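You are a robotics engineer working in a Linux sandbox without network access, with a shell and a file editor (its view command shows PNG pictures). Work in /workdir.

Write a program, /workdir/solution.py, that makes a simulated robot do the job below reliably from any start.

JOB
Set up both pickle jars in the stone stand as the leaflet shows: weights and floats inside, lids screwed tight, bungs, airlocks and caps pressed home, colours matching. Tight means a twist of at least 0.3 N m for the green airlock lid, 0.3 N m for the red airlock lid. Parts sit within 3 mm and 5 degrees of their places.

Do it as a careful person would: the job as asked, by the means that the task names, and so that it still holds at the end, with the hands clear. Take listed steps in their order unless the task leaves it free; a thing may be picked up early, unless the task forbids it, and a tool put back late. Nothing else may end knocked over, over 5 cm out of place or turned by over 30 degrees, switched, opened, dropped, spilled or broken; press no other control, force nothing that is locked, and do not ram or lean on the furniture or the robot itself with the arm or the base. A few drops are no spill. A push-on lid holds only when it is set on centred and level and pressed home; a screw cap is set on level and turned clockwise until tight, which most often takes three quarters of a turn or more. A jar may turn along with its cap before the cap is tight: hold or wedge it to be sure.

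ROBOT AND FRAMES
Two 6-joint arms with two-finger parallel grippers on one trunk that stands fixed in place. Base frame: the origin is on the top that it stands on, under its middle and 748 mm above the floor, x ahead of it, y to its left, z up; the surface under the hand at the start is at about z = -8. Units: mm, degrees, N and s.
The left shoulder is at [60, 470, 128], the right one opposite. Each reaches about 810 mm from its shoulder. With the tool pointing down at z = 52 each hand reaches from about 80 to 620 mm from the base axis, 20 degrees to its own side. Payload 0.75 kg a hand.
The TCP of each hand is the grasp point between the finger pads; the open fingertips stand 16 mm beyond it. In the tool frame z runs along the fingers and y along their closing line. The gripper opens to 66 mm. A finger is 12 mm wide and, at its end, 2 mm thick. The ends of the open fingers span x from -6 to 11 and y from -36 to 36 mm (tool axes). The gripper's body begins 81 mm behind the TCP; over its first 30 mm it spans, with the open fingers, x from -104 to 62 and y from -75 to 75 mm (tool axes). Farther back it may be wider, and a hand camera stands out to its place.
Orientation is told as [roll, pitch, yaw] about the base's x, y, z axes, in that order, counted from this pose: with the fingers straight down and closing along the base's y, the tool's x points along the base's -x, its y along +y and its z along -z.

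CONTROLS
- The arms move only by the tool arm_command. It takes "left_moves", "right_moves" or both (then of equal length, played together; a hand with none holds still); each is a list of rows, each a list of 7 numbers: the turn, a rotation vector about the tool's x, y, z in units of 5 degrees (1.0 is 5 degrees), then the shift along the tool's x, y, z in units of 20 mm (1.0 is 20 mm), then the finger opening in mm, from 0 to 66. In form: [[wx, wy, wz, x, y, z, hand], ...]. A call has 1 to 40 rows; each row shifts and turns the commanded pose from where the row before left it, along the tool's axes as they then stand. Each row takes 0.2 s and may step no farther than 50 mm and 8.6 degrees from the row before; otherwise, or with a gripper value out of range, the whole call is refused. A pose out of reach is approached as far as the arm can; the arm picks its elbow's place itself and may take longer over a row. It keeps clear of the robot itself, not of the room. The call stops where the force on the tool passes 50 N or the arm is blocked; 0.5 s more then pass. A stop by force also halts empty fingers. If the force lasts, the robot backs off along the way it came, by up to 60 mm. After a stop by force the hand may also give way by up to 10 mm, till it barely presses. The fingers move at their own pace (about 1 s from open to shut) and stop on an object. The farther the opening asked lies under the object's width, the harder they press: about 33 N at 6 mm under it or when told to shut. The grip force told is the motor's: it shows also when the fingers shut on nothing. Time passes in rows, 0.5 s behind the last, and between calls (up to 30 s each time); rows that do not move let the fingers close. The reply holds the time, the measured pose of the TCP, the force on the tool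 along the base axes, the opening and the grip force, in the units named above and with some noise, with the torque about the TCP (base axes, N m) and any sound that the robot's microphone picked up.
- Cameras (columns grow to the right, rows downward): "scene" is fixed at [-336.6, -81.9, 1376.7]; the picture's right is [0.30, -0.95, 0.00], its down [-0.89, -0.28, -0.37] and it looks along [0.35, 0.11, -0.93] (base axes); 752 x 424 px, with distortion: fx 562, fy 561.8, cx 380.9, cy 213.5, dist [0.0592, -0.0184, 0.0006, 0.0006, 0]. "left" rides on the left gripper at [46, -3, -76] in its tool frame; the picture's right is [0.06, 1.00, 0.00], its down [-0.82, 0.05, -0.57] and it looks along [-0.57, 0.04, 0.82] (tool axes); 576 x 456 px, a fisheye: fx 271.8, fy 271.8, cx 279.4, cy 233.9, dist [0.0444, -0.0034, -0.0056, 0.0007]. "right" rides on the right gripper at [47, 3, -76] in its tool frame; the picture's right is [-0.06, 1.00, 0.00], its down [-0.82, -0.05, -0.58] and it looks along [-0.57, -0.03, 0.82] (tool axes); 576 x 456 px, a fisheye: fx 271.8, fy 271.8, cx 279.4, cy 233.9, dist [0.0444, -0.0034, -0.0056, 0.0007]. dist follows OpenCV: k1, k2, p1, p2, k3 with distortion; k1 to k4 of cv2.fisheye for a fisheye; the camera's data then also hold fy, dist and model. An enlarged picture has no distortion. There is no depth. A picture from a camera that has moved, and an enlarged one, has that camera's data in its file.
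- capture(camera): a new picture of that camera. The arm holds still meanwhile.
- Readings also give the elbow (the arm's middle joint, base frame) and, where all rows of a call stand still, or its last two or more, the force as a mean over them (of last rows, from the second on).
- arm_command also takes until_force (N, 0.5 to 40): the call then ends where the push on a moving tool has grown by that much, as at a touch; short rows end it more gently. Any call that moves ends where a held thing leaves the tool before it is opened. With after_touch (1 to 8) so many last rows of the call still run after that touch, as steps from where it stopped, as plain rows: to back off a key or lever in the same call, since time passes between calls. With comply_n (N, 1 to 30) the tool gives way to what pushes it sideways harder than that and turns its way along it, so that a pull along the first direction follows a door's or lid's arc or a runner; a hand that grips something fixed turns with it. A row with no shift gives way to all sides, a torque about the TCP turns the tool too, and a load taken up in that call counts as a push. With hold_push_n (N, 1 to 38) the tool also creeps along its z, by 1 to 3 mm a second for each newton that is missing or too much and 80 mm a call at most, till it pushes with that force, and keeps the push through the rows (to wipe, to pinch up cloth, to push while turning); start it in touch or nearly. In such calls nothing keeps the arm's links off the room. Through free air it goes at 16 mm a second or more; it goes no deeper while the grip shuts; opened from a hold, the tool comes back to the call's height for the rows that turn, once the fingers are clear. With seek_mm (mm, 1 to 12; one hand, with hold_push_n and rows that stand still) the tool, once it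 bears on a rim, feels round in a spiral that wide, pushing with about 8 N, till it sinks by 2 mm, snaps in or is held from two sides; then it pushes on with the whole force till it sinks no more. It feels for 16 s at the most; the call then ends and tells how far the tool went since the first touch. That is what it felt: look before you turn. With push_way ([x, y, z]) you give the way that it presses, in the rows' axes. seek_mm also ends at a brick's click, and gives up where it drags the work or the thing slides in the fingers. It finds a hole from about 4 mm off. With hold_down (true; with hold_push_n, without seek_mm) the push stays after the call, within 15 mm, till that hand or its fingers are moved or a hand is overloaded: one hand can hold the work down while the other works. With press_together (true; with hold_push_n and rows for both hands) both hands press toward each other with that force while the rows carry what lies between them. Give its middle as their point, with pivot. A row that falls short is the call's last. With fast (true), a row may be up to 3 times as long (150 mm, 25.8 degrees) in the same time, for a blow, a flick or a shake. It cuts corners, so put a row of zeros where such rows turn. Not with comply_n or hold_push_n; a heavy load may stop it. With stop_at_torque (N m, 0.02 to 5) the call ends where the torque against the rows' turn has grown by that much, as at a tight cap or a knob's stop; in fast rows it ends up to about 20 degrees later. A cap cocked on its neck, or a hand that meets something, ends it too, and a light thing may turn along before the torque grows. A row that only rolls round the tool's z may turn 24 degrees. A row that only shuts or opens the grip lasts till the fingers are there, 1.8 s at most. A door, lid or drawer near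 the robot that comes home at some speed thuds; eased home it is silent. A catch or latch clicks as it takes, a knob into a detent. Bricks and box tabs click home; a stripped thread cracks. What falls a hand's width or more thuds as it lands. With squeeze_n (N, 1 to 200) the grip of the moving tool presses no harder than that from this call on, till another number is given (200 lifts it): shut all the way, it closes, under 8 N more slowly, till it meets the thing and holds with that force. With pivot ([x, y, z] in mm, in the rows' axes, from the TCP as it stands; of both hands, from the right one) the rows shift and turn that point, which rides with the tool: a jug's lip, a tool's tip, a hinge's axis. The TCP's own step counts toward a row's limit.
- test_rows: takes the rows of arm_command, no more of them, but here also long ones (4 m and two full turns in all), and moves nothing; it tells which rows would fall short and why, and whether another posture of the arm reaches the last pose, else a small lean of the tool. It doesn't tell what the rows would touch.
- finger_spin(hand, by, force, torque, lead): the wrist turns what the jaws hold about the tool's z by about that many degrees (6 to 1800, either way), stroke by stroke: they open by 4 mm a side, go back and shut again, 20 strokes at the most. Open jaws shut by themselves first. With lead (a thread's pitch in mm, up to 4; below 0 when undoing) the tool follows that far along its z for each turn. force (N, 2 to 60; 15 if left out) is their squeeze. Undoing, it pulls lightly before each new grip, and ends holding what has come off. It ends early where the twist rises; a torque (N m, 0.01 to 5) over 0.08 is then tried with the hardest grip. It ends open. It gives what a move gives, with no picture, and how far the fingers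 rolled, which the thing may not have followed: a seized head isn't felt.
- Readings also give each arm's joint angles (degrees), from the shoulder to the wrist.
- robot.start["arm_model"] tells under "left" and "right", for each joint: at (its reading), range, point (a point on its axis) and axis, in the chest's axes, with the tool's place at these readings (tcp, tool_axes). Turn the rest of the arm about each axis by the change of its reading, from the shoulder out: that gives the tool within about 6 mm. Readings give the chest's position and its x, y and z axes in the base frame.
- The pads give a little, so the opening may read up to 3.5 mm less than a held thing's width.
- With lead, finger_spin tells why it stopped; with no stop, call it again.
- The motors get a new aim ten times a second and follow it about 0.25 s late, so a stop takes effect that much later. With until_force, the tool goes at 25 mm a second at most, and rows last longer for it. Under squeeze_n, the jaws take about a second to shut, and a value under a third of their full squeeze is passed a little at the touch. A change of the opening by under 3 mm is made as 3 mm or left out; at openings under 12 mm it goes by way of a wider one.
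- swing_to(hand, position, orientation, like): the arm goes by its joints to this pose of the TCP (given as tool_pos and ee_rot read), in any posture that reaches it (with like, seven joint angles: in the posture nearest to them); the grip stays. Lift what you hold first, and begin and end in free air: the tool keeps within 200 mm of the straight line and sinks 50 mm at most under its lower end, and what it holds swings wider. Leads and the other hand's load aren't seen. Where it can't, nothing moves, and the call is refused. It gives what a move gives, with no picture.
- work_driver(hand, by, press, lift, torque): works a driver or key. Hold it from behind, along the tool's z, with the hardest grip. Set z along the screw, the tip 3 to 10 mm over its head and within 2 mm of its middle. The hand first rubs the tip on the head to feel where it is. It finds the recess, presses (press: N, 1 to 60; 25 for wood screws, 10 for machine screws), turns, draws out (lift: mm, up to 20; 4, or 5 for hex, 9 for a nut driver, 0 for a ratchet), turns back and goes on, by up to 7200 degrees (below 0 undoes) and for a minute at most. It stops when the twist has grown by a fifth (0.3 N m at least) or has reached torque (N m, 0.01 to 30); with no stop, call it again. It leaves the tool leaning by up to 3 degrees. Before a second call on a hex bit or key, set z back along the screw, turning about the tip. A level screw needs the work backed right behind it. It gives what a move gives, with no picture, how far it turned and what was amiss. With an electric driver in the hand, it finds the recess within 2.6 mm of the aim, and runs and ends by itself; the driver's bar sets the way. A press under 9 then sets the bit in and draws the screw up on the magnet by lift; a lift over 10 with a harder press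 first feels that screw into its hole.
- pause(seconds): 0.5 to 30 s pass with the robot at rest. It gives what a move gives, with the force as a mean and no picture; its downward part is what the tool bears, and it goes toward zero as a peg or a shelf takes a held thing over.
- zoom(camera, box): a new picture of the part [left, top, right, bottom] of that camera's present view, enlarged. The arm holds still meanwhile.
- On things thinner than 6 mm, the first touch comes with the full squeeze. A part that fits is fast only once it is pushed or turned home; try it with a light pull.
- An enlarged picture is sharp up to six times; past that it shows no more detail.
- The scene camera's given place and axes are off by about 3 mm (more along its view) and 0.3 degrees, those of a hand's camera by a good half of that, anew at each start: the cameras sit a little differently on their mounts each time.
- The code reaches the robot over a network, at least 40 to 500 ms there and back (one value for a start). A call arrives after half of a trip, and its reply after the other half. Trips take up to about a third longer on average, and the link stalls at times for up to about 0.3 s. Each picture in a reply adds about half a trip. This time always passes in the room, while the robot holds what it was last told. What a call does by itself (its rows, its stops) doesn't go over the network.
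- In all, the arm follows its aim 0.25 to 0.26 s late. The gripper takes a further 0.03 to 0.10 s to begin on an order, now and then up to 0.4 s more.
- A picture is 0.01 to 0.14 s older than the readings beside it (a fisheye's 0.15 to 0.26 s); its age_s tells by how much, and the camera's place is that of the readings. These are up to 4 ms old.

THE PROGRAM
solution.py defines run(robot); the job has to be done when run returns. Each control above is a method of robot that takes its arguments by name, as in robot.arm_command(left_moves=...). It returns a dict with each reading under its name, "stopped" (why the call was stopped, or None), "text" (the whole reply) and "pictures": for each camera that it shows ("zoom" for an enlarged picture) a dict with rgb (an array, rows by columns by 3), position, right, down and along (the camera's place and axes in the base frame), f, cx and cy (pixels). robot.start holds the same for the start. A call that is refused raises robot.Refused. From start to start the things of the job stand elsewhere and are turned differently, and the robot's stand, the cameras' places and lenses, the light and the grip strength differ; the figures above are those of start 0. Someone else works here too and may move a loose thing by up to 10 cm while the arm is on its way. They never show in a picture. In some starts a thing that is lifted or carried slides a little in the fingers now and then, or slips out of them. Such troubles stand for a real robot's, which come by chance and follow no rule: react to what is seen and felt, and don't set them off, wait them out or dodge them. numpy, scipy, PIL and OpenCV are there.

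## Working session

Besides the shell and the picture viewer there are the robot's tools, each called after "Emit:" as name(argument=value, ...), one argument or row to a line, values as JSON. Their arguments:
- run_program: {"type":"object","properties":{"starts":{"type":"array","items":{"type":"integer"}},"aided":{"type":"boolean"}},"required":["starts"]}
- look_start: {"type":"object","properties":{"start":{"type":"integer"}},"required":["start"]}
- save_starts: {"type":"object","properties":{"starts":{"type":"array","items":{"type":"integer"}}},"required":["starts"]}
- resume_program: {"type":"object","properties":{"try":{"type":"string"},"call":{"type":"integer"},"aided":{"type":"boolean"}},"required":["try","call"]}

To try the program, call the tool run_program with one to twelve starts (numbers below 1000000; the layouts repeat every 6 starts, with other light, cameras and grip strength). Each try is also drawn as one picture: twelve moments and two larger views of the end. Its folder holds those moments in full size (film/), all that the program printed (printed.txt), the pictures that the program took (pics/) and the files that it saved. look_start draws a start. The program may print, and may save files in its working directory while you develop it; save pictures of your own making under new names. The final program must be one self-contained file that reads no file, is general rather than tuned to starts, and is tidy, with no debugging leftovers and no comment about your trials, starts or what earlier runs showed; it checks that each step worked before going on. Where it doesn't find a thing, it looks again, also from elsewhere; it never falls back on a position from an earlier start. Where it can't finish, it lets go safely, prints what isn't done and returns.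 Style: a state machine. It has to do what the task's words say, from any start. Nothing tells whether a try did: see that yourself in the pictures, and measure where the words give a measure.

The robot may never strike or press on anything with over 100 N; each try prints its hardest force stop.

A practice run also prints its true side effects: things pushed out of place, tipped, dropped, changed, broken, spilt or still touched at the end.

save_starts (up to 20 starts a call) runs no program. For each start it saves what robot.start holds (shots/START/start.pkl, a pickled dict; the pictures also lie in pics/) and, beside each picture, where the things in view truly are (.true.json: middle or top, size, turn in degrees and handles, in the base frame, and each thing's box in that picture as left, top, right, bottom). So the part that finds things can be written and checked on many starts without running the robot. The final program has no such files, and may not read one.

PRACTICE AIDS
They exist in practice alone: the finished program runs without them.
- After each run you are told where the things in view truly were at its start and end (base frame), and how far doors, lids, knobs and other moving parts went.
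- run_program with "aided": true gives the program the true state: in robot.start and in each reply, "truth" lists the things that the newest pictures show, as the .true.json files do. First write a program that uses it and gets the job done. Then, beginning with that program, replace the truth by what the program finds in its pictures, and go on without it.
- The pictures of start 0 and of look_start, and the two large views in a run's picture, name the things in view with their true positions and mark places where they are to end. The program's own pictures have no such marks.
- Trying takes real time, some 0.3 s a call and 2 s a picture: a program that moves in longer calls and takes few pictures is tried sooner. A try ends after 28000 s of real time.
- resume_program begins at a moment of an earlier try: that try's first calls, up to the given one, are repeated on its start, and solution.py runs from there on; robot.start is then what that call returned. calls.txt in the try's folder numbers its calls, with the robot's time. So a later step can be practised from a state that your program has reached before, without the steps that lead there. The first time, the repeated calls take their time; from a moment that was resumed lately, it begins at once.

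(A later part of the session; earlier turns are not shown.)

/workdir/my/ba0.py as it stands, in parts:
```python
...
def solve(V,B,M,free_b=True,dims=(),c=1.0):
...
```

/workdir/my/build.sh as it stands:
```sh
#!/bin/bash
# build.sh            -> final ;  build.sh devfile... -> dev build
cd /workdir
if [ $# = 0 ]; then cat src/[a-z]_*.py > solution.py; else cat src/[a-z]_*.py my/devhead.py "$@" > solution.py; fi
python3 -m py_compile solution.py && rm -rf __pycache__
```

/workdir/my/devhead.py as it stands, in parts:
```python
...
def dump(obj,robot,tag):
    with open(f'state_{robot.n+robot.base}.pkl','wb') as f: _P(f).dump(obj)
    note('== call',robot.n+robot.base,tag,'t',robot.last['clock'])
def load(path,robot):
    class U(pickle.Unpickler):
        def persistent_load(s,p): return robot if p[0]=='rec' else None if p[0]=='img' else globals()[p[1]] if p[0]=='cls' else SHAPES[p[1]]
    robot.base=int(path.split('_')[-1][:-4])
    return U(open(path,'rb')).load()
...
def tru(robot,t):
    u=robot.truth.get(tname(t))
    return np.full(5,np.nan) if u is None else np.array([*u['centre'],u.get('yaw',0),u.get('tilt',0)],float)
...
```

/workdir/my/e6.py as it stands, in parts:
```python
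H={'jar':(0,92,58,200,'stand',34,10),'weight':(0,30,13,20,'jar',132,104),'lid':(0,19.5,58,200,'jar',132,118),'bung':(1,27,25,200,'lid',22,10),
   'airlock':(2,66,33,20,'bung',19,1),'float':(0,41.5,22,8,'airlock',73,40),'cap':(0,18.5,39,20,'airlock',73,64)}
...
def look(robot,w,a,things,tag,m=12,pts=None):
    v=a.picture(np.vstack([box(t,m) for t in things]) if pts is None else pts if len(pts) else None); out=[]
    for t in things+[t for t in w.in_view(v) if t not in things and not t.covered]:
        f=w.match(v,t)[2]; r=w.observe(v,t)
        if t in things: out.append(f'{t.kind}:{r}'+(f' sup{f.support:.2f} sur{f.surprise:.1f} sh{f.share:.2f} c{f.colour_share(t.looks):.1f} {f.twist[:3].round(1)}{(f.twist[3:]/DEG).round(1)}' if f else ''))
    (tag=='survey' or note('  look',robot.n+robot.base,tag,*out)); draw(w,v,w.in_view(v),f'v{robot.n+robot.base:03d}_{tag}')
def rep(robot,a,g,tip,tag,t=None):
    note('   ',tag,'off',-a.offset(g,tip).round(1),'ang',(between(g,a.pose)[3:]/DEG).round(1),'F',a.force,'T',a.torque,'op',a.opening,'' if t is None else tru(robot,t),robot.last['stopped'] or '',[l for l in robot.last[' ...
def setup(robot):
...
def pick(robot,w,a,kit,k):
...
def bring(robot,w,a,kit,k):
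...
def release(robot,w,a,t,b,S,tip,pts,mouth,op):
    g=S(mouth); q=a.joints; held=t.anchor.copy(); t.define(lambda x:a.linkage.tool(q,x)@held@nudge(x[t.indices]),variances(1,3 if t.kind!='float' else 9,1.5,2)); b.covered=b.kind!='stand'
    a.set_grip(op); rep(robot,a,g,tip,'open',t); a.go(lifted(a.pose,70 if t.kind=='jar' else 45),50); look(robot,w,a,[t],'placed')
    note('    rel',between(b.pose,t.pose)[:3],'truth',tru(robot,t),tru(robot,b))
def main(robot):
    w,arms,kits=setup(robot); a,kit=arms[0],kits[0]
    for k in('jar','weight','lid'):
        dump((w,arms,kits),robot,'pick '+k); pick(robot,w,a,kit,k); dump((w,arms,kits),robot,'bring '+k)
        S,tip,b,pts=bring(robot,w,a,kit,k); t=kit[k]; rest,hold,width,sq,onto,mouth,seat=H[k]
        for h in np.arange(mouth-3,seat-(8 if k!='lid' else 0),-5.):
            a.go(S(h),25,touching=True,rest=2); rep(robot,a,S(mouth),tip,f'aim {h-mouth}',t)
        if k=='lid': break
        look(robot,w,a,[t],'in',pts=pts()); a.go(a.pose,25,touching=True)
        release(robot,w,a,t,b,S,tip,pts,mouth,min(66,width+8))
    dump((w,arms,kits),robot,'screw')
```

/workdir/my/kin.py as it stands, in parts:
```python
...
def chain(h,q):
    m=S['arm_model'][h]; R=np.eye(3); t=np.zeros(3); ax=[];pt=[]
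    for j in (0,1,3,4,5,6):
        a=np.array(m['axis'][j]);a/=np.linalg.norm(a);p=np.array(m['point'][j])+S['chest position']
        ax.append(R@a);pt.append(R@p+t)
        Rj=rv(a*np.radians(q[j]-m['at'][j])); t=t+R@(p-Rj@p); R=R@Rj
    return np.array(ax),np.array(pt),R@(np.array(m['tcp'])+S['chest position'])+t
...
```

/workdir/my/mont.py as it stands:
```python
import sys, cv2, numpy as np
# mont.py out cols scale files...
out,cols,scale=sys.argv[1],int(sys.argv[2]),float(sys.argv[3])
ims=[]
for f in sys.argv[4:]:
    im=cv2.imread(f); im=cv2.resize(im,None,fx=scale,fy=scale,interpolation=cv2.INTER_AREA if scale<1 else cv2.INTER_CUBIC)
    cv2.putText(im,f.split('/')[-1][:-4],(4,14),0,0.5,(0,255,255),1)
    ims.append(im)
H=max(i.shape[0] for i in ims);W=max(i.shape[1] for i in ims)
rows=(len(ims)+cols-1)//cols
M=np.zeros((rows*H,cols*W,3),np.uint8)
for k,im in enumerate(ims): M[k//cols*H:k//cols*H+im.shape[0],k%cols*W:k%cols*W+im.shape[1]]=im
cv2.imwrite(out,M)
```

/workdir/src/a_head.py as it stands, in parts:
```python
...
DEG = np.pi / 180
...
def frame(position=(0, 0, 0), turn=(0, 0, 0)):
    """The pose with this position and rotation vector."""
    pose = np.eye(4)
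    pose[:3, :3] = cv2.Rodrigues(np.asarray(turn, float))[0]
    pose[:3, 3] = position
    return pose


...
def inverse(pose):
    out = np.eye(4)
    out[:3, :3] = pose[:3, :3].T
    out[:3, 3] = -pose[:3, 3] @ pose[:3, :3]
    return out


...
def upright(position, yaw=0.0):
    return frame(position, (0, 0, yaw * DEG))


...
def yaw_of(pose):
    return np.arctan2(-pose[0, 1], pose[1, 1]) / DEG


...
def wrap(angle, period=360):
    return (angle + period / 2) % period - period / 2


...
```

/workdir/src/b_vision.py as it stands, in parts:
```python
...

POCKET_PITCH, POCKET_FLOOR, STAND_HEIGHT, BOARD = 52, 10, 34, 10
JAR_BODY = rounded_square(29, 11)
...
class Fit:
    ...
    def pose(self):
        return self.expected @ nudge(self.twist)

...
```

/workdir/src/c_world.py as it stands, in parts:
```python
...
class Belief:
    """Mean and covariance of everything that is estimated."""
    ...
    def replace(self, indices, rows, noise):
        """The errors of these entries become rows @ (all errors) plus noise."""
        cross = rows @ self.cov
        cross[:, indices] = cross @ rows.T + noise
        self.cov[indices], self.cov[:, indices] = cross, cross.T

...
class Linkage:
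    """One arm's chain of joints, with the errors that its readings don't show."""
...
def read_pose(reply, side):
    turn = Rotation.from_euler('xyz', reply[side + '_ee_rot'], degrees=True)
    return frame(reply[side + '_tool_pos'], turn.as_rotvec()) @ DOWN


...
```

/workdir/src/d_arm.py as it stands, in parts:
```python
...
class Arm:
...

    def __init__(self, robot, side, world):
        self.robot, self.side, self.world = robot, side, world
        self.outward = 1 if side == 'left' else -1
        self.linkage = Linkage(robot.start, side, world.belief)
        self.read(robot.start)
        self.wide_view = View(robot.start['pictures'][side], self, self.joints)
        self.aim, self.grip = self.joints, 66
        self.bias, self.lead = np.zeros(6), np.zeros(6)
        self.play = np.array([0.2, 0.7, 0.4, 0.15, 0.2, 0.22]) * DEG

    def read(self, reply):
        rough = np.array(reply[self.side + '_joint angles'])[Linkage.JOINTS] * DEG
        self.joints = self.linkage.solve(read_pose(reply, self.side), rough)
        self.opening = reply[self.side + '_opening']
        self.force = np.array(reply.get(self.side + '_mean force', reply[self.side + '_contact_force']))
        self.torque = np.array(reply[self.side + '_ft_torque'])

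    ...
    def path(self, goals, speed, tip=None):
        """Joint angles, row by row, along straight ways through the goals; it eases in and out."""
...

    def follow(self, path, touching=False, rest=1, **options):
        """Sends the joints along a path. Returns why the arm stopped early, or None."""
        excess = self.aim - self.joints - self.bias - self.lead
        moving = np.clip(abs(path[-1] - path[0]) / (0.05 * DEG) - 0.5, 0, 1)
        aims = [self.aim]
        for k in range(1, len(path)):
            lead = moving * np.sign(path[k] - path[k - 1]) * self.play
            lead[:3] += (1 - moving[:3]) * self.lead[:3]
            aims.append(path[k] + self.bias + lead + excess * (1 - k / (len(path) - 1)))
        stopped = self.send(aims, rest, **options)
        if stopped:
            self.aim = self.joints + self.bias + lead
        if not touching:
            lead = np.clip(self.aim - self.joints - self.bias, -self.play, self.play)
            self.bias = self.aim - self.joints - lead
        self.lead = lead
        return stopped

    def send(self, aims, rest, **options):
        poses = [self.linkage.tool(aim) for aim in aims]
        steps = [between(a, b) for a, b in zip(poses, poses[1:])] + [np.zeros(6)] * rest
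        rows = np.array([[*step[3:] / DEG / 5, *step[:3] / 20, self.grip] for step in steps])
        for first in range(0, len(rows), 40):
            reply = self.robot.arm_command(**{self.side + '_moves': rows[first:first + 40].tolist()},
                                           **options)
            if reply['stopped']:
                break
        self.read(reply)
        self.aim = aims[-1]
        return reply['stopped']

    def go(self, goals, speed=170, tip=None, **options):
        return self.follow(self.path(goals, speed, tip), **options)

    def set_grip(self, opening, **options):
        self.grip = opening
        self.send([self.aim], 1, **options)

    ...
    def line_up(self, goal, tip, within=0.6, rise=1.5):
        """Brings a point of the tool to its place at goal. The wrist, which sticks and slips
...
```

Emit:
run_program(
  starts=[0],
  aided=true,
)

```text
start 0: the program ran to its end; ended at 163 s after 94 calls; force stops 0; side effects: green lid is still touched; picture: runs/012_start0/film.png
truly, at the start (base frame, mm): jar stand middle [149.0, 8.0, 9.0], turned -71.0 degrees; green tomato jar middle [254.0, 225.0, 68.0], turned -84.0 degrees; pickle weight middle [248.0, 335.0, 15.0], turned -84.0 degrees; airlock float middle [59.0, 264.0, 19.0], turned -84.0 degrees; red pepper jar middle [267.0, -188.0, 68.0], turned -94.0 degrees; pickle weight middle [264.0, -298.0, 15.0], turned -94.0 degrees; airlock float middle [74.0, -232.0, 19.0], turned -94.0 degrees; green airlock lid middle [159.0, 216.0, 13.0], turned -84.0 degrees; green bung middle [80.0, 203.0, 13.0], turned -84.0 degrees; green airlock middle [158.0, 331.0, 41.0], turned -84.0 degrees; green airlock cap middle [68.0, 329.0, 8.0], turned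 -84.0 degrees; red airlock lid middle [173.0, -181.0, 13.0], turned -94.0 degrees; red bung middle [93.0, -170.0, 13.0], turned -94.0 degrees; red airlock middle [174.0, -296.0, 41.0], turned -94.0 degrees; red airlock cap middle [84.0, -296.0, 8.0], turned -94.0 degrees; pickling leaflet middle [452.0, 32.0, 125.0], turned -86.0 degrees
truly, at the end (base frame, mm): jar stand middle [149.0, 8.0, 9.0], turned -71.0 degrees; green tomato jar middle [133.0, 56.0, 70.0], turned -71.0 degrees; pickle weight middle [205.0, 288.0, 15.0], turned -82.0 degrees; airlock float middle [59.0, 264.0, 19.0], turned -84.0 degrees; red pepper jar middle [267.0, -188.0, 68.0], turned -94.0 degrees; pickle weight middle [264.0, -298.0, 15.0], turned -94.0 degrees; airlock float middle [74.0, -232.0, 19.0], turned -94.0 degrees; green airlock lid middle [133.0, 56.0, 140.0], turned -75.0 degrees; green bung middle [80.0, 203.0, 13.0], turned -84.0 degrees; green airlock middle [158.0, 331.0, 41.0], turned -84.0 degrees; green airlock cap middle [68.0, 328.0, 8.0], turned -84.0 degrees; red airlock lid middle [173.0, -181.0, 13.0], turned -94.0 degrees; red bung middle [93.0, -170.0, 13.0], turned -94.0 degrees; red airlock middle [174.0, -296.0, 41.0], turned -94.0 degrees; red airlock cap middle [84.0, -296.0, 8.0], turned -94.0 degrees; tomato board middle [159.0, 271.0, 7.0], turned -84.0 degrees
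```

```bash
cd /workdir && cat runs/012*/notes.txt | sed 's/  */ /g' | cut -c1-220
```

```text
== call 19 pick jar t 37.9
pick green jar yaw -84
 look 21 hover jar:True sup0.61 sur2.6 sh1.00 c1.0 [-0.1 -4.2 -2.4][-0.1 0.1 0.2]
 look 23 near jar:True sup0.61 sur1.8 sh1.00 c1.0 [ 0.8 -0.2 1.1][ 0.1 -0.3 0. ]
 at grip off [-0.2 0.2 -0.1] ang [-0. 0.6 0.5] F [ 0.1 -0.1 2.8] T [0.02 0.05 0.02] op 66.0 [254. 225. 68. -84. 0.] 
 shut off [-0.3 0.3 -0.3] ang [-0. 0.7 0.5] F [1.09 0.19 4.54] T [-0.06 0.15 -0.1 ] op 57.6 [253. 225. 68. -84. 0.] 
 lifted off [-0.5 1.4 -6.3] ang [ 0.6 0.8 -0.2] F [ 0.8 -2.8 -10.5] T [-0.12 -0.16 -0.02] op 57.6 [253. 226. 107. -84. 1.] 
 look 29 held jar:True sup0.40 sur1.6 sh1.00 c1.0 [0.2 0.3 1. ][ 0.3 0.1 -1.1]
 inhand [ 0.25 0.32 90.77] axis [ 0.82 -0.26]
== call 29 bring jar t 53.6
bring green jar yaw -71
 look 31 aside stand:True sup0.94 sur1.0 sh0.33 c0.5 [ 1.5 0.2 -0.1][ 0.1 -0.2 0.1] jar:True sup0.51 sur0.8 sh1.00 c1.0 [-0.1 0. -0.1][-0. 0.1 0.1]
 look 33 above stand:True sup0.83 sur1.5 sh0.20 c1.0 [ 0.1 -0.5 -0.3][-0.1 -0.1 0.2] jar:True sup0.50 sur1.6 sh1.00 c1.0 [ 0.2 0.1 -0.1][ 0.1 -0.2 0. ]
 lined off [-0.2 -0.4 3. ] ang [ 0.2 -0.1 -0.1] F [ 1.4 -10.4 -4.8] T [ 0.15 -0.04 -0.01] op 57.6 [132. 58. 94. -71. 1.] 
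 base [149. 8. 9. -71. 0.]
 aim -3.0 off [ 0.5 -1.1 -1. ] ang [-0.1 -0.5 -0.1] F [ 0.83 -3.77 -2.42] T [0.15 0.07 0. ] op 57.6 [132. 58. 90. -71. 1.] 
 aim -8.0 off [ 0.4 -0.8 -4.3] ang [ 0.1 -0.7 -0.1] F [-0.54 -2.15 -1.84] T [ 0.16 -0.05 -0.01] op 57.6 [132. 58. 87. -71. 1.] 
 aim -13.0 off [ 0.1 -1.2 -7.2] ang [ 0.2 -0.9 -0. ] F [-0.05 -1.29 -1.5 ] T [ 0.15 -0.04 -0.02] op 57.6 [132. 58. 84. -71. 1.] 
 aim -18.0 off [ 1.1 -1.9 -10.3] ang [ 0.1 -1. -0. ] F [ 0.38 -0.47 -1.06] T [0.14 0.05 0.02] op 57.6 [133. 58. 81. -71. 1.] 
 aim -23.0 off [ 1. -1.8 -15.6] ang [-0.1 -1. -0.1] F [ 0.89 0.47 -1.35] T [0.16 0. 0. ] op 57.6 [132. 57. 76. -71. 1.] 
 aim -28.0 off [ 1. -1.6 -20. ] ang [ 0.2 -1.1 -0. ] F [-0.53 -0.03 -1.12] T [ 0.14 -0.07 0. ] op 57.6 [132. 58. 72. -71. 1.] 
 look 41 in jar:True sup0.49 sur1.7 sh1.00 c1.0 [-0.1 -0. -0.2][ 0. -0.1 0. ]
 open off [ 1.6 -1.2 -20.7] ang [ 0.4 -1.1 -0.2] F [ 0.39 -5.82 -0.03] T [ 0.13 -0.02 -0.03] op 66.0 [133. 57. 70. -71. 0.] 
 look 45 placed jar:True sup0.53 sur1.0 sh1.00 c0.7 [-0.5 0.2 -0.3][ 0.3 1.4 -0.6]
 rel [-51.55 0.5 12.94] truth [133. 57. 70. -71. 0.] [149. 8. 9. -71. 0.]
== call 45 pick weight t 80.1
pick green weight yaw -40
 look 47 hover weight:True sup0.86 sur1.0 sh1.00 c1.0 [ 0.2 -1.4 0.4][-0.2 0.1 -0. ]
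 look 49 near weight:False sup0.08 sur2.7 sh0.96 c0.4 [1.7 0.8 1.1][ 0.1 -0.1 -0. ]
 at grip off [-0.7 -0.3 1.3] ang [-0.1 0.3 -0.1] F [ 0.5 -0.5 5. ] T [0.06 0.17 0. ] op 35.0 [205. 288. 15. -82. 0.] 
 shut off [-0.7 -0.5 0.5] ang [-0.1 0.3 0.3] F [-0.03 -0.1 3.11] T [-0.02 -0.01 0. ] op 0.0 [205. 288. 15. -82. 0.] 
 lifted off [-0.2 -1. -0.9] ang [-0.1 0.4 0. ] F [ 0.8 -2.3 -5.3] T [-0.06 -0.14 0. ] op 0.0 [205. 288. 15. -82. 0.] 
 look 54 held weight:None sup0.18 sur2.4 sh0.33 c0.8 [2.2 1.7 0.3][-0.1 0.1 -0.1]
 inhand [ 1.73 -0.04 30.49] axis [0.28 0.11]
== call 54 bring weight t 96.1
bring green weight yaw -90
 look 56 aside jar:True sup0.65 sur3.5 sh0.75 c1.0 [-2.3 2. -1.6][0.7 0.8 0.2] weight:None sup0.31 sur3.6 sh0.34 c1.0 [2.3 3.3 0.5][-0.4 -0. 0.1]
 look 58 above jar:True sup0.67 sur2.9 sh0.68 c0.8 [ 1.3 -0.8 -1.2][-0.3 -0.4 0.1] weight:None sup0.42 sur4.2 sh0.38 c0.0 [-1.6 -3.8 -0.3][ 0.7 -0.6 0. ]
 lined off [-0.3 -0.4 2.9] ang [-0.5 -0.2 -0.8] F [0.5 1.5 0.1] T [0.08 0.09 0.02] op 0.0 [205. 288. 15. -82. 0.] 
 base [133. 57. 70. -71. 0.]
 aim -3.0 off [ 1.9 -0.2 -0.5] ang [-0.2 -0.5 -0.3] F [-0.08 -1.13 3.29] T [ 0.17 -0.01 0.04] op 0.0 [205. 288. 15. -82. 0.] 
 aim -8.0 off [ 0.8 -0.7 -5.1] ang [ 0.1 -0.7 -0. ] F [ 0.29 -0.89 3.29] T [ 0.17 -0.03 0.01] op 0.0 [205. 288. 15. -82. 0.] 
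 aim -13.0 off [ 0.9 -0.6 -9.3] ang [ 0.1 -0.8 -0. ] F [ 0.37 -1.03 3.51] T [0.15 0.07 0.02] op 0.0 [205. 288. 15. -82. 0.] 
 aim -18.0 off [ 0.7 -0.1 -14.5] ang [ 0.1 -0.8 -0.1] F [ 0.77 -0.75 3.4 ] T [0.17 0.07 0.01] op 0.0 [205. 288. 15. -82. 0.] 
 aim -23.0 off [ 0.6 0. -19.7] ang [-0.3 -0.4 -0.1] F [ 0.5 -0.53 2.9 ] T [ 0.2 0.07 -0.03] op 0.0 [205. 288. 15. -82. 0.] 
 aim -28.0 off [ 0.5 0.2 -24.6] ang [-0. -0.7 -0.1] F [-0.19 -1.1 3.38] T [ 0.19 -0.02 0.01] op 0.0 [205. 288. 15. -82. 0.] 
 aim -33.0 off [ 0.7 -0.5 -29.5] ang [ 0. -0.7 -0. ] F [-0.18 -0.65 3.3 ] T [ 0.17 -0.03 -0.01] op 0.0 [205. 288. 15. -82. 0.] 
 look 70 in weight:None sup0.26 sur3.5 sh0.37 c0.0 [-3.2 -1. -0.4][-0.3 -0.1 -0. ]
 open off [ 0.6 0. -30.5] ang [-0.2 -0.6 -0. ] F [ 0.44 -1.74 4.45] T [0.03 0.24 0.01] op 19.8 [205. 288. 15. -82. 0.] 
 look 74 placed weight:False sup0.25 sur1.9 sh0.95 c0.0 [ 1.1 -2.1 0.3][ 1.1 0.2 -0. ]
 rel [ 0.06 0.52 101.49] truth [205. 288. 15. -82. 0.] [133. 57. 70. -71. 0.]
== call 74 pick lid t 128.7
pick green lid yaw -100
 look 76 hover lid:True sup0.85 sur1.2 sh1.00 c1.0 [ 0.1 1.1 -0.8][0.1 0.2 0. ]
 look 78 near lid:True sup0.77 sur0.7 sh1.00 c1.0 [ 0.3 -0.3 -0.1][0. 0. 0.]
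 at grip off [ 0.4 0.3 -0.2] ang [ 0. 0.3 -0.1] F [-2.2 5. 0. ] T [0.01 0.03 0.02] op 65.6 [159. 216. 13. -84. 0.] 
 shut off [ 0.6 0.4 -0.2] ang [ 0. 0.3 -0.2] F [-2.33 4.85 1.63] T [-0.02 0.01 0.01] op 56.8 [160. 216. 13. -84. 0.] 
 lifted off [ 0.2 -0.2 -1.2] ang [ 0.1 0.3 -0.1] F [-0.1 -0.3 -5.2] T [-0.18 -0.1 0.02] op 56.8 [159. 216. 57. -84. 0.] 
 look 85 held lid:True sup0.72 sur0.7 sh0.98 c1.0 [-0.2 0.3 -0.3][ 0.1 0. -0. ]
 inhand [ 1.75 0.21 19.62] axis [ 0.11 -0.17]
== call 85 bring lid t 146.1
bring green lid yaw -90
 look 87 aside jar:True sup0.68 sur1.9 sh0.62 c1.0 [ 0.5 0.6 -0.8][ 0.1 -0.4 0.1] lid:True sup0.72 sur0.5 sh0.97 c1.0 [-0.1 -0. 0. ][-0.1 0. 0.1]
 look 89 above jar:True sup0.80 sur0.9 sh0.38 c1.0 [-0.1 -0.1 -0.3][-0. 0.2 -0. ] lid:True sup0.70 sur0.4 sh0.98 c1.0 [ 0. 0. -0.1][ 0. 0. -0.]
 lined off [-0.6 -0. 2.5] ang [0.3 0.9 0.5] F [-0.5 2.8 0.4] T [-0.2 -0.02 0.01] op 56.8 [133. 57. 149. -75. 1.] 
 base [133. 57. 70. -71. 0.]
 aim -3.0 off [ 0.4 1. -6. ] ang [ 0.1 0.4 -0. ] F [ 1.02 -9.41 -0.79] T [ 0.09 0. -0.04] op 56.8 [134. 58. 140. -75. 0.] 
 aim -8.0 off [-0.1 0.5 -6.4] ang [-0. -0.2 -0.2] F [ 1.36 -7.94 5.1 ] T [ 0.33 -0.07 0.02] op 56.8 [133. 58. 140. -74. 0.] 
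 aim -13.0 off [-0.3 -0.8 -6.6] ang [-0.1 -0.7 -0. ] F [ 1.04 -2.33 18.82] T [0.34 0.16 0.06] op 56.8 [133. 56. 140. -75. 0.] 
== call 94 screw t 162.4
```

```bash
cd /workdir && R=runs/012_start0; python3 my/mont.py my/m.png 3 0.8 $R/v021* $R/v023* $R/v031* $R/v045* $R/v087* $R/v089*
```

```text
(no output)
```

View /workdir/my/m.png

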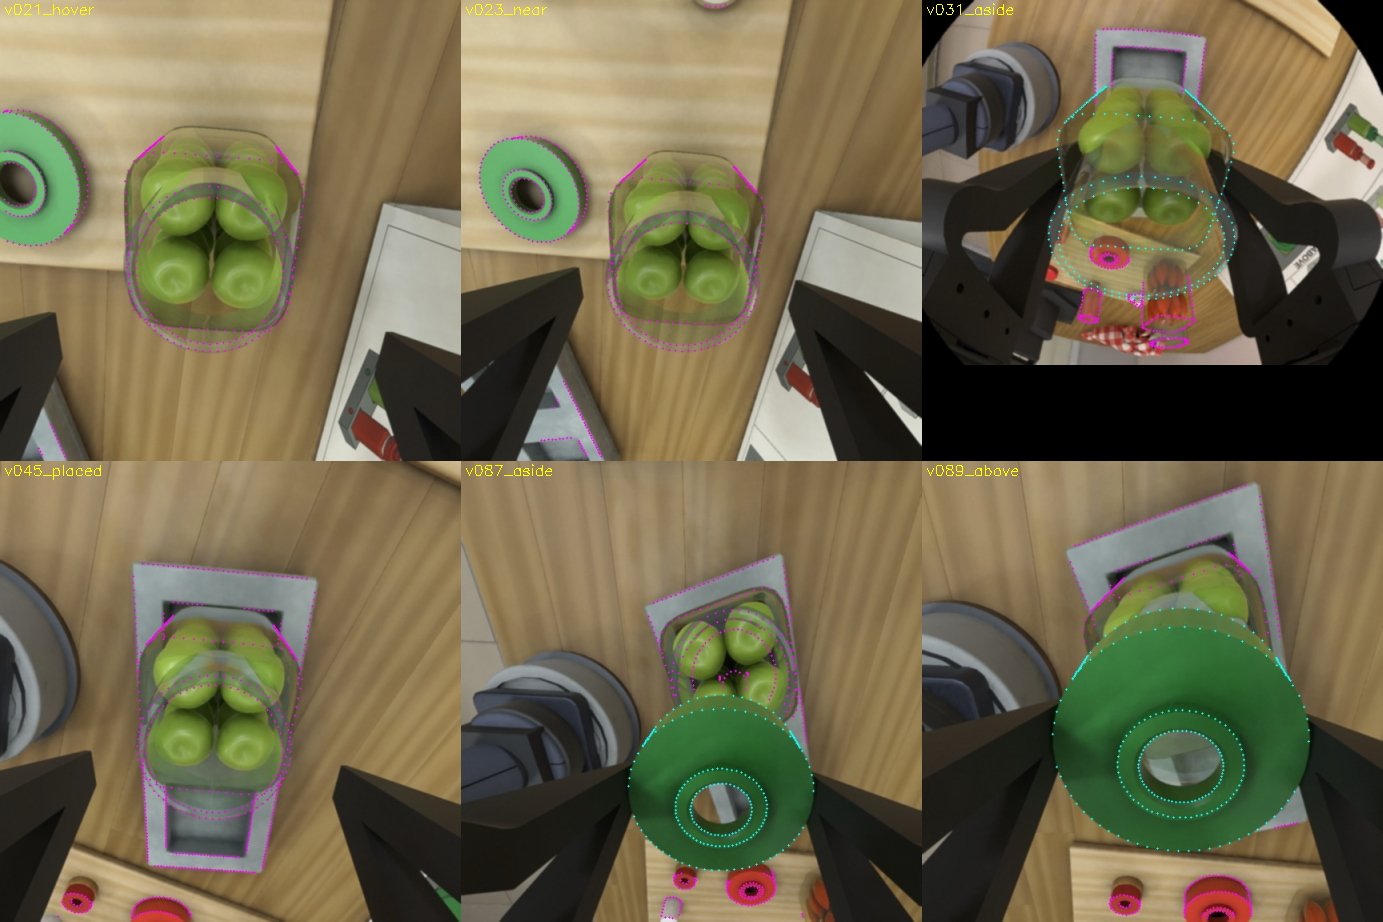

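```bash
cd /workdir && cat > my/kq.py <<'E'
from dv import *
run,h,a0,a1=sys.argv[1],sys.argv[2],int(sys.argv[3]),int(sys.argv[4])
log=pickle.load(open(run+'/log.pkl','rb')); start=pickle.load(open('shots/0/start.pkl','rb'))
L=Linkage(start,h,Belief()); cmd=None
for i,(n,kw,r) in enumerate(log):
    if i<a0 or i>a1 or h+'_moves' not in kw: continue
    if cmd is None: cmd=read_pose(r,h)
    else:
        for row in kw[h+'_moves']: cmd=cmd@frame(np.array(row[3:6])*20,np.array(row[:3])*5*DEG)
    q=L.solve(read_pose(r,h),np.array(r[h+'_joint angles'])[L.JOINTS]*DEG); a=L.solve(cmd,q)
    links,tool=L.chain(q); ax=np.array([l[:3,:3]@x for l,x in zip(links,L.axes)]); J=np.c_[np.cross(ax,(tool[:3,3]-np.array([l[:3,3] for l in links]))/1000),ax]
    print(i,'dq',(a-q)/DEG,'tau',-J@np.r_[r[h+'_contact_force'],r[h+'_ft_torque']],'q',(q/DEG)[1:5],'Jz',J[:,2][1:3])
E
python3 my/kq.py runs/011_start0 left 36 42; python3 my/kq.py runs/012_start0 left 90 94
```

```text
36 dq [-0.  0. -0. -0.  0.  0.] tau [ 0.03 -2.18  1.3  -0.02  1.83 -0.04] q [14.64 91.46 -1.29 71.34] Jz [-0.43 -0.3 ]
37 dq [-0.2   1.98 -0.26  0.32  0.32 -0.47] tau [-0.11 -1.88 -0.46  0.04  0.47  0.01] q [14.65 92.53 -1.38 69.86] Jz [-0.43 -0.3 ]
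38 dq [-0.37  2.32 -0.19  0.33  0.32 -0.26] tau [ 0.16 -1.21 -0.44  0.13  0.13  0.01] q [14.59 93.04 -1.36 69.  ] Jz [-0.43 -0.3 ]
39 dq [-0.35  2.56  0.38  0.44 -0.12 -0.24] tau [-0.09  3.35  3.28  0.07  0.73  0.03] q [14.63 93.05 -1.47 68.56] Jz [-0.43 -0.3 ]
40 dq [-0.26  2.88  0.84  0.56 -0.42 -0.69] tau [ 0.15  5.54  5.07  0.21  1.   -0.  ] q [14.62 93.14 -1.58 68.  ] Jz [-0.43 -0.3 ]
41 dq [-0.23  3.4   0.94  0.5  -0.21 -0.45] tau [-0.05  8.02  6.45 -0.09  0.71 -0.01] q [14.41 93.59 -1.53 66.92] Jz [-0.44 -0.3 ]
42 dq [-0.22  4.15  0.82  0.53 -0.25 -0.46] tau [ 0.17  8.78  6.83  0.13  0.42 -0.01] q [13.99 94.23 -1.55 66.1 ] Jz [-0.44 -0.3 ]
90 dq [-0.  0. -0.  0.  0. -0.] tau [-0.2   0.51  0.67 -0.16  0.26 -0.05] q [13.64 85.43 -0.74 78.86] Jz [-0.43 -0.3 ]
91 dq [-0.11  0.1  -0.22  0.12  0.07 -0.13] tau [-0.02  0.45 -0.39 -0.03 -0.36 -0.01] q [13.93 85.68 -0.78 78.61] Jz [-0.43 -0.3 ]
92 dq [ 0.02 -1.93 -0.11 -0.15 -0.29  0.24] tau [-0.36 -0.57  2.13 -0.11  1.78  0.04] q [13.69 87.66 -0.83 76.36] Jz [-0.43 -0.3 ]
93 dq [ 0.3  -1.4   0.06 -0.09 -0.37 -0.08] tau [ 0.26  2.32  3.97  0.26  1.52 -0.01] q [13.35 88.22 -0.87 75.55] Jz [-0.43 -0.3 ]
94 dq [ 0.2   0.69  0.53  0.05 -0.65 -0.4 ] tau [ 0.4   7.34  5.67  0.09  0.28 -0.06] q [13.22 88.44 -0.91 74.95] Jz [-0.43 -0.31]
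```

```bash
cd /workdir && python3 - <<'E'
s=open('src/d_arm.py').read()
old=s[s.index("    def follow("):s.index("    def send(")]
new='''    def lean(self, push):
        """How far the aim has to lie beyond the joints for the tool to press down this hard."""
        links, tool = self.linkage.chain(self.joints)
        levers = [np.cross(link[:3, :3] @ axis, (tool - link)[:3, 3])[2]
                  for link, axis in zip(links[:3], self.linkage.axes)]
        return -push * np.pad(levers, (0, 3)) / self.STIFFNESS

    def follow(self, path, push=None, rest=1, **options):
        """Sends the joints along a path. Returns why the arm stopped early, or None.

        push is the force to end with where the tool is in touch, and None in free air.
        """
        excess, lean = self.aim - self.joints - self.bias - self.lead, self.lean(push or 0)
        moving = np.clip(abs(path[-1] - path[0]) / (0.05 * DEG) - 0.5, 0, 1)
        aims = [self.aim]
        for k in range(1, len(path)):
            lead = moving * np.sign(path[k] - path[k - 1]) * self.play
            lead[:3] += (1 - moving[:3]) * self.lead[:3]
            aims.append(path[k] + self.bias + lead + excess + (lean - excess) * k / (len(path) - 1))
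        stopped = self.send(aims, rest, **options)
        if stopped:
            self.aim = self.joints + self.bias + lead
        if push is None:
            lead = np.clip(self.aim - self.joints - self.bias, -self.play, self.play)
            self.bias = self.aim - self.joints - lead
        self.lead = lead
        return stopped

'''
s=s.replace(old,new).replace('''    """

    def __init__(self, robot, side, world):''','''    """

    STIFFNESS = 350e3  # of a large joint, in N mm a radian

    def __init__(self, robot, side, world):''')
open('src/d_arm.py','w').write(s)
s=open('src/b_vision.py').read()
s=s.replace("BOARD = 52, 10, 34, 10","BOARD = 52, 12, 34, 10"); open('src/b_vision.py','w').write(s)
s=open('my/e6.py').read()
open('my/lib6.py','w').write(s[:s.index('def main(')].replace("'stand',34,10","'stand',34,12").replace("if 'sound' in l or 'heard' in l]","if not l.startswith(('left','right','chest','clock','stopped'))]"))
E
cat > my/e7.py <<'E'
def main(robot):
    w,arms,kits=load('/workdir/runs/012_start0/state_94.pkl',robot); a,kit=arms[0],kits[0]; t,b=kit['lid'],kit['jar']
    S=lambda h,yaw:b.pose@upright((0,0,h),wrap(yaw-yaw_of(b.pose@inverse(t.pose))))@inverse(t.pose); tip=t.pose[:3,3]
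    depth=lambda:(inverse(b.pose)@a.pose@t.pose)[2,3]
    a.go(S(depth(),-90),push=0); rep(robot,a,S(132,-90),tip,'unload',t)
    for stroke in range(4):
        h=depth(); a.set_grip(66); rep(robot,a,S(132,yaw_of(a.pose)),tip,'open',t)
        a.go([S(h,y) for y in np.linspace(yaw_of(a.pose),80,8)],200); rep(robot,a,S(132,80),tip,'back',t)
        a.line_up(S(h,80),tip,1,1.5); a.set_grip(0,squeeze_n=20); rep(robot,a,S(132,80),tip,'shut',t)
        for y in range(60,-81,-20):
            a.go(S(depth()-.2,y),200,push=5); rep(robot,a,S(132,y),tip,f'y{y} jar {tru(robot,b)[3:]}',t)
            if abs(a.torque[2])>.45: break
        else: continue
        break
    dump((w,arms,kits),robot,'tight'); y0=yaw_of(a.pose)
    for d in(0,3,6): a.go(S(depth(),y0+d),200,push=0); rep(robot,a,S(132,y0+d),tip,f'undo jar {tru(robot,b)}',t)
    release(robot,w,a,t,b,lambda h:S(h,y0),tip,None,132,66)
    dump((w,arms,kits),robot,'pick bung'); k='bung'; pick(robot,w,a,kit,k); S,tip,b,pts=bring(robot,w,a,kit,k); t=kit[k]; mouth=H[k][5]
    dump((w,arms,kits),robot,'fit bung')
    for push in(0,0,0,0,0,5,10,20,30):
        a.go(S(depth()-4),25,push=push,rest=2); rep(robot,a,S(mouth),tip,f'push {push}',t)
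    look(robot,w,a,[t,b],'in',pts=pts()); a.go(S(depth()),25,push=0); release(robot,w,a,t,b,S,tip,pts,mouth,35); dump((w,arms,kits),robot,'pick airlock')
E
my/build.sh my/lib6.py my/e7.py
```

```text
(no output)
```

Emit:
resume_program(
  try="012_start0",
  call=94,
  aided=true,
)

```text
start 0: the program ran to its end; ended at 329 s after 88 calls; force stops 0; side effects: none; picture: runs/013_start0/film.png
truly, at the start (base frame, mm): jar stand middle [149.0, 8.0, 9.0], turned -71.0 degrees; green tomato jar middle [254.0, 225.0, 68.0], turned -84.0 degrees; pickle weight middle [248.0, 335.0, 15.0], turned -84.0 degrees; airlock float middle [59.0, 264.0, 19.0], turned -84.0 degrees; red pepper jar middle [267.0, -188.0, 68.0], turned -94.0 degrees; pickle weight middle [264.0, -298.0, 15.0], turned -94.0 degrees; airlock float middle [74.0, -232.0, 19.0], turned -94.0 degrees; green airlock lid middle [159.0, 216.0, 13.0], turned -84.0 degrees; green bung middle [80.0, 203.0, 13.0], turned -84.0 degrees; green airlock middle [158.0, 331.0, 41.0], turned -84.0 degrees; green airlock cap middle [68.0, 329.0, 8.0], turned -84.0 degrees; red airlock lid middle [173.0, -181.0, 13.0], turned -94.0 degrees; red bung middle [93.0, -170.0, 13.0], turned -94.0 degrees; red airlock middle [174.0, -296.0, 41.0], turned -94.0 degrees; red airlock cap middle [84.0, -296.0, 8.0], turned -94.0 degrees; pickling leaflet middle [452.0, 32.0, 125.0], turned -86.0 degrees
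truly, at the end (base frame, mm): jar stand middle [148.0, 8.0, 9.0], turned -73.0 degrees; green tomato jar middle [133.0, 58.0, 70.0], turned -71.0 degrees; pickle weight middle [205.0, 288.0, 15.0], turned -82.0 degrees; airlock float middle [59.0, 264.0, 19.0], turned -84.0 degrees; red pepper jar middle [267.0, -188.0, 68.0], turned -94.0 degrees; pickle weight middle [264.0, -298.0, 15.0], turned -94.0 degrees; airlock float middle [74.0, -232.0, 19.0], turned -94.0 degrees; green airlock lid middle [133.0, 58.0, 134.0], turned 106.0 degrees; green bung middle [133.0, 58.0, 147.0], turned -91.0 degrees; green airlock middle [158.0, 332.0, 41.0], turned -84.0 degrees; green airlock cap middle [68.0, 329.0, 8.0], turned -84.0 degrees; red airlock lid middle [173.0, -181.0, 13.0], turned -94.0 degrees; red bung middle [93.0, -170.0, 13.0], turned -94.0 degrees; red airlock middle [174.0, -296.0, 41.0], turned -94.0 degrees; red airlock cap middle [84.0, -296.0, 8.0], turned -94.0 degrees; pepper board middle [174.0, -236.0, 7.0], turned -94.0 degrees
```

```bash
cd /workdir && cat runs/013*/notes.txt | sed 's/  */ /g' | cut -c1-220
```

```text
 unload off [-0.2 0. -6.5] ang [ 0. -0.1 0.1] F [-1. 3. 5.8] T [-0.1 -0.24 0.02] op 56.8 [133. 57. 140. -75. 0.] 
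 open off [-0.1 0.1 -6.8] ang [-0.1 0. -0. ] F [-0.9 4.14 0.72] T [-0.01 0.06 -0.05] op 66.0 [133. 57. 140. -75. 0.] 
 back off [ -0.7 2.2 -10. ] ang [-0. -0.5 0. ] F [ 2.1 -9.4 -0.4] T [ 0.04 0.03 -0.01] op 66.0 [133. 57. 140. -75. 0.] 
 shut off [ 0.2 0.1 -6.3] ang [ 0.1 0. -0.2] F [-0.04 -2.53 -1.47] T [0.2 0. 0.03] op 56.8 [133. 57. 140. -75. 0.] 
 y60 jar [-72. 0.] off [ 0.6 -0.3 -6.2] ang [-0.2 -0. -0.3] F [-1.3 4.9 -0.3] T [ 0.03 -0.08 0.03] op 56.8 [134. 56. 140. -95. 0.] 
 y40 jar [-73. 0.] off [-0.4 -0. -6.6] ang [ 0.2 -0.1 -0.4] F [ 1.6 -7.5 0.4] T [-0.16 -0.05 0.03] op 56.8 [ 132. 57. 139. -114. 0.] 
 y20 jar [-73. 0.] off [ 0.5 -0.2 -6.7] ang [-0. 0.2 -0.3] F [-1.5 4. 0.3] T [-0.05 -0.17 0.04] op 56.8 [ 133. 57. 139. -134. 0.] 
 y0 jar [-73. 0.] off [ 0. -0.9 -6.8] ang [-0. -0.1 -0. ] F [0.3 1.4 0.4] T [ 0.06 -0.12 0.05] op 56.8 [ 133. 56. 139. -155. 0.] 
 y-20 jar [-73. 0.] off [-0. -0.6 -7.2] ang [ 0.2 0.1 -0.3] F [ 0.1 -3. 4.3] T [-0.21 -0.09 0.03] op 56.8 [ 132. 57. 139. -174. 0.] 
 y-40 jar [-73. 0.] off [-0.7 -0.8 -7.7] ang [ 0.1 -0. -0.1] F [ 0. -2.2 4. ] T [-0.02 0.21 0.04] op 56.8 [132. 57. 139. 166. 0.] 
 y-60 jar [-73. 0.] off [-0.5 -0.6 -7.9] ang [ 0.1 -0.1 -0.2] F [1. 0.8 1.9] T [-0.13 0.22 0.07] op 56.8 [132. 57. 138. 146. 0.] 
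 y-80 jar [-73. 0.] off [-0.6 -0.6 -8. ] ang [-0. -0.1 -0.4] F [-0.1 0.7 1.2] T [-0.11 0.23 0.05] op 56.8 [132. 57. 138. 126. 0.] 
 open off [-0.2 -0.4 -8.6] ang [-0.1 0. -0. ] F [-0.07 1.38 1.58] T [-0.16 0. 0.02] op 66.0 [133. 57. 138. 126. 0.] 
 back off [-0.2 0.2 -8.8] ang [ 0.2 -0.1 0. ] F [ 1.3 -7.7 -0.2] T [-0.17 0.01 -0.01] op 66.0 [133. 57. 138. 126. 0.] 
 shut off [-0.6 0.7 -8.8] ang [ 0.1 -0.1 0. ] F [ 1.43 -8.34 0.04] T [ 0.24 0.02 -0.01] op 56.8 [133. 57. 138. 126. 0.] 
 y60 jar [-73. 0.] off [-0.4 0.3 -8.7] ang [-0.1 0.1 -0.1] F [-2.9 4.4 2.3] T [ 0.17 -0.16 0.05] op 56.8 [133. 57. 138. 106. 0.] 
 y40 jar [-73. 0.] off [-0.3 0.4 -8.9] ang [-0. 0. -0.4] F [-1.7 5.2 0. ] T [0.02 0.05 0.06] op 56.8 [133. 57. 138. 87. 0.] 
 y20 jar [-73. 0.] off [ 0.1 0.5 -9.1] ang [ 0.1 0.1 -0.2] F [-1.5 2.4 1.9] T [ 0.09 -0.01 0.04] op 56.8 [133. 57. 137. 67. 0.] 
 y0 jar [-73. 0.] off [ 0.5 0.3 -9.4] ang [ 0. -0. 0.1] F [-0.8 2.3 0.1] T [ 0.1 -0.09 0.03] op 56.8 [133. 57. 137. 46. 0.] 
 y-20 jar [-73. 0.] off [ 0.2 -0.2 -9.5] ang [-0.1 0. -0.2] F [-0.4 5.8 1. ] T [-0.15 -0.17 0.06] op 56.8 [132. 57. 137. 27. 0.] 
 y-40 jar [-73. 0.] off [ 0.5 -0. -9.5] ang [-0. -0.1 -0.2] F [-0.1 3.7 2. ] T [ 0.12 -0.19 0.07] op 56.8 [133. 58. 137. 7. 0.] 
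 y-60 jar [-73. 0.] off [ 0.6 -0.4 -10.2] ang [-0. 0. -0.2] F [1. 0.6 0.5] T [ 0.17 -0.15 0.04] op 56.8 [133. 58. 137. -13. 1.] 
 y-80 jar [-73. 1.] off [ 0.8 -0.5 -10.2] ang [-0.1 0. -0.2] F [ 1.7 -10.1 2.1] T [ 0.08 -0.08 0.06] op 56.8 [134. 58. 137. -33. 1.] 
 open off [ 0. -0.1 -10.5] ang [0.1 0.1 0. ] F [ 1.08 -7.94 1.55] T [-0.1 -0.07 0.01] op 66.0 [132. 57. 136. -33. 0.] 
 back off [ 0.7 1.4 -12. ] ang [-0. -0.5 0.2] F [ 2. -6.6 -1.6] T [-0.14 -0.02 -0.02] op 66.0 [132. 57. 136. -33. 0.] 
 shut off [-0.6 -0.2 -8.1] ang [0.2 0. 0.2] F [ 0.8 -5.13 -1.09] T [ 0.29 -0.02 -0.02] op 57.0 [133. 57. 136. -33. 0.] 
 y60 jar [-73. 0.] off [-0.1 0.2 -8.3] ang [-0.1 0.2 -0.4] F [-1.5 1.4 2.6] T [ 0.07 -0.14 0.1 ] op 57.0 [133. 57. 136. -52. 0.] 
 y40 jar [-73. 0.] off [ 0. 0.3 -8.6] ang [ 0.1 0. -0.5] F [-1.4 2. 0.1] T [-0.02 0.07 0.1 ] op 57.0 [133. 57. 136. -72. 0.] 
 y20 jar [-73. 0.] off [ 0.5 -0.1 -8.7] ang [-0. 0.2 -0.4] F [-1.6 3.2 0.9] T [-0.04 -0.14 0.08] op 57.0 [133. 57. 136. -92. 1.] 
 y0 jar [-73. 0.] off [-0. -0.3 -9.2] ang [ 0.1 -0.1 -0.2] F [0.4 1. 2.4] T [-0.09 0. 0.04] op 57.0 [ 133. 57. 135. -112. 0.] 
 y-20 jar [-73. 0.] off [-0.1 -0.2 -9.4] ang [ 0.2 0.1 -0.6] F [ 0.2 -0.1 0.5] T [ 0.06 -0.06 0.05] op 57.0 [ 133. 57. 135. -132. 0.] 
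 y-40 jar [-73. 0.] off [-0.2 -0.4 -9.6] ang [ 0.1 -0. -0.5] F [0.3 3.7 0.3] T [-0.19 0.09 0.07] op 57.0 [ 133. 57. 135. -152. 0.] 
 y-60 jar [-73. 0.] off [ -0.4 -0.7 -10. ] ang [-0. -0.1 -0.1] F [-0.3 0.1 0.6] T [0.1 0.02 0.05] op 57.0 [ 133. 57. 135. -172. 0.] 
 y-80 jar [-73. 0.] off [-0.4 -0.7 -9.9] ang [-0. -0.2 -0.4] F [ 0.1 -6.5 9. ] T [0.17 0. 0.05] op 57.0 [133. 57. 134. 168. 0.] 
 open off [ -0.5 -0.2 -10.8] ang [ 0. 0. -0.] F [-0.5 -1.41 2.69] T [-0.1 -0.03 0.01] op 66.0 [133. 57. 134. 168. 0.] 
 back off [ 0.5 -0.1 -10.7] ang [ 0.2 0. -0.2] F [ 1. -5.4 -1.7] T [-0.16 -0.05 -0.03] op 66.0 [133. 57. 134. 168. 0.] 
 shut off [ -0.8 0.3 -10.9] ang [ 0.1 -0.2 -0.3] F [ 1.01 -6. -0.62] T [ 0.15 0.24 -0.03] op 57.2 [133. 57. 134. 168. 0.] 
 y60 jar [-73. 0.] off [ 0.1 0.4 -11.1] ang [-0.1 0.2 -0.6] F [-0.2 -8.4 3.4] T [ 0.25 -0.08 0.05] op 57.2 [133. 57. 134. 149. 0.] 
 y40 jar [-73. 0.] off [ 0.4 0. -11. ] ang [-0.2 0. -0.9] F [-1.8 2.4 2.4] T [0.06 0.05 0.12] op 57.2 [133. 57. 134. 129. 0.] 
 y20 jar [-73. 0.] off [ 0. 0. -11.4] ang [ 0.1 -0.1 -1.4] F [ 0.4 -1.2 1.5] T [-0.08 0.01 0.26] op 57.2 [132. 57. 134. 110. 0.] 
 y0 jar [-75. 0.] off [ 3.1 0.5 -11.8] ang [-0. 0.3 -2.3] F [-0.5 6.3 0. ] T [-0.44 -0.11 0.56] op 56.5 [133. 57. 134. 101. 0.] 
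== call 138 tight t 262.5
 undo jar [132. 57. 71. -75. 0.] off [ 2.5 0.1 -11.6] ang [-0.1 -0.1 -0.4] F [ 2.6 -6.8 2.1] T [ 0.26 0.22 -0.06] op 56.5 [132. 57. 134. 101. 0.] 
 undo jar [132. 57. 71. -73. 0.] off [ 2.1 0.2 -11.7] ang [ 0.1 -0.1 0.2] F [ 3.4 -6.9 1.8] T [ 0.24 0. -0.09] op 56.5 [132. 57. 134. 104. 0.] 
 undo jar [132. 57. 71. -71. 0.] off [ 2.4 0.5 -11.6] ang [ 0. -0.3 0.7] F [ 4.2 -7.5 1. ] T [-0.07 0.15 -0.32] op 56.5 [132. 57. 134. 106. 0.] 
 open off [ 0.6 0.1 -11.5] ang [ 0. -0.3 -6.2] F [ 2.33 -7.94 0. ] T [-0.1 -0.09 -0.04] op 66.0 [133. 58. 134. 106. 0.] 
 look 144 placed lid:True sup0.82 sur3.7 sh1.00 c1.0 [-3.6 1.6 0. ][-0.1 0.6 0.4]
 rel [ -0.97 -0.56 119.67] truth [133. 58. 134. 106. 0.] [133. 58. 70. -71. 0.]
== call 144 pick bung t 269.6
pick green bung yaw -70
 look 146 hover bung:True sup0.99 sur0.5 sh1.00 c1.0 [ 0.1 -0.4 0.4][-0.1 -0. 0. ]
 look 148 near bung:True sup0.98 sur0.8 sh1.00 c1.0 [-0.1 -0.5 -0.1][-0. 0. -0.]
 at grip off [ 0.2 0.6 -1.2] ang [0.1 0.6 0.5] F [-0.9 6. 1. ] T [-0.17 -0.02 0.01] op 46.6 [ 80. 203. 13. -84. 0.] 
 shut off [ 0.8 0.5 -1.4] ang [-0.2 0.6 0.5] F [-0.36 5.55 1.68] T [-0.03 0.01 0.04] op 15.2 [ 81. 204. 13. -75. 2.] 
 lifted off [-2.9 1.7 0.6] ang [ 0.1 -0.1 0.4] F [ 0.7 -1.3 -4.3] T [-0.17 0.05 -0.01] op 15.4 [ 77. 205. 60. -75. 2.] 
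 look 158 held bung:False sup0.24 sur0.7 sh0.54 c1.0 [-0.1 -0.4 -0.1][-0.1 -0.3 0. ]
 inhand [ 1.61 -0.06 25.63] axis [0.63 0.17]
bring green bung yaw -90
 look 160 aside lid:True sup0.98 sur1.8 sh0.97 c1.0 [0.6 0.4 1.2][ 0.5 -0. 0.1] bung:False sup0.30 sur2.4 sh0.52 c1.0 [-0.4 1.1 -0.2][-1.3 -0.2 -0. ]
 look 162 above lid:True sup0.83 sur1.4 sh0.59 c1.0 [ 0.4 0.2 -0.3][-0.3 -0.1 -0.1] bung:True sup0.89 sur1.3 sh0.64 c1.0 [ 0.1 -0.1 -0.6][-1.1 -0.3 -0. ]
 lined off [-0. 0.5 3.5] ang [0.1 0.1 0.4] F [-0.3 4.2 -3. ] T [-0.08 -0.1 0. ] op 23.1 [133. 59. 157. -93. 1.] 
 base [133. 58. 134. 106. 0.]
== call 168 fit bung t 308.8
 push 0 off [ 0. 1.1 -0.1] ang [-0. 0.1 -0.2] F [ 0.46 -1.53 2.96] T [ 0.19 0.1 -0.01] op 23.1 [133. 59. 154. -93. 1.] 
 push 0 off [-0.2 -0.1 -3.1] ang [-0. -0.2 0.1] F [ 0.28 -1.52 3.62] T [0.07 0.07 0.01] op 23.1 [133. 58. 151. -93. 1.] 
 push 0 off [-0.2 -0.2 -5.1] ang [-0. 0. 0.1] F [ 0.3 -0.82 3.61] T [0.2 0.06 0. ] op 23.1 [133. 58. 149. -93. 1.] 
 push 0 off [ 0. -1.2 -5.9] ang [-0.1 -0.3 -0.4] F [ 0.43 -4.64 14.98] T [ 0.22 0.06 -0.01] op 23.1 [133. 57. 148. -93. 1.] 
 push 0 off [-0. -1.1 -5.8] ang [ 0.2 -0.7 0.2] F [-0.44 -5.13 15.44] T [ 0.26 0.03 -0.01] op 23.1 [133. 57. 148. -93. 1.] 
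 push 5 off [-0.1 -1.1 -5.9] ang [-0.3 -0.5 -0.3] F [ 0.8 -4.15 15.04] T [ 0.02 -0.05 0.01] op 23.1 [133. 57. 148. -93. 1.] 
 push 10 off [-0.3 -1. -6.8] ang [ 0.1 -0.7 0. ] F [ 0.23 -5.88 19.44] T [0.16 0.06 0. ] op 23.1 [133. 57. 147. -93. 0.] ['heard: snap']
 push 20 off [-0.3 -1. -7. ] ang [ 0.1 -0.8 0.1] F [-0.14 -8.84 29.38] T [ 0.28 0.19 -0.05] op 23.1 [133. 57. 147. -92. 0.] 
 push 30 off [-0.4 -0.6 -7.5] ang [ 0.1 -0.7 -0.1] F [ 0.73 -10.09 33.25] T [ 0.24 0.26 -0.08] op 23.1 [133. 58. 147. -92. 0.] 
 look 178 in bung:True sup0.91 sur3.0 sh0.67 c1.0 [0.1 0. 0.5][-0. 0.3 -0.1] lid:True sup0.83 sur1.7 sh0.49 c1.0 [-0.5 -0.2 -0.1][-0.1 0.1 0.4]
 open off [-0.1 0.6 -7.1] ang [-0.1 0.2 -0.6] F [-0.49 6.44 -1.16] T [-0.14 0.03 -0.01] op 35.0 [133. 58. 147. -91. 0.] 
 look 182 placed bung:True sup0.82 sur0.4 sh1.00 c1.0 [-0.2 0. 1. ][-0.1 0.1 -0. ]
 rel [ 0.11 0.07 16.01] truth [133. 58. 147. -91. 0.] [133. 58. 134. 106. 0.]
== call 182 pick airlock t 328.6
```

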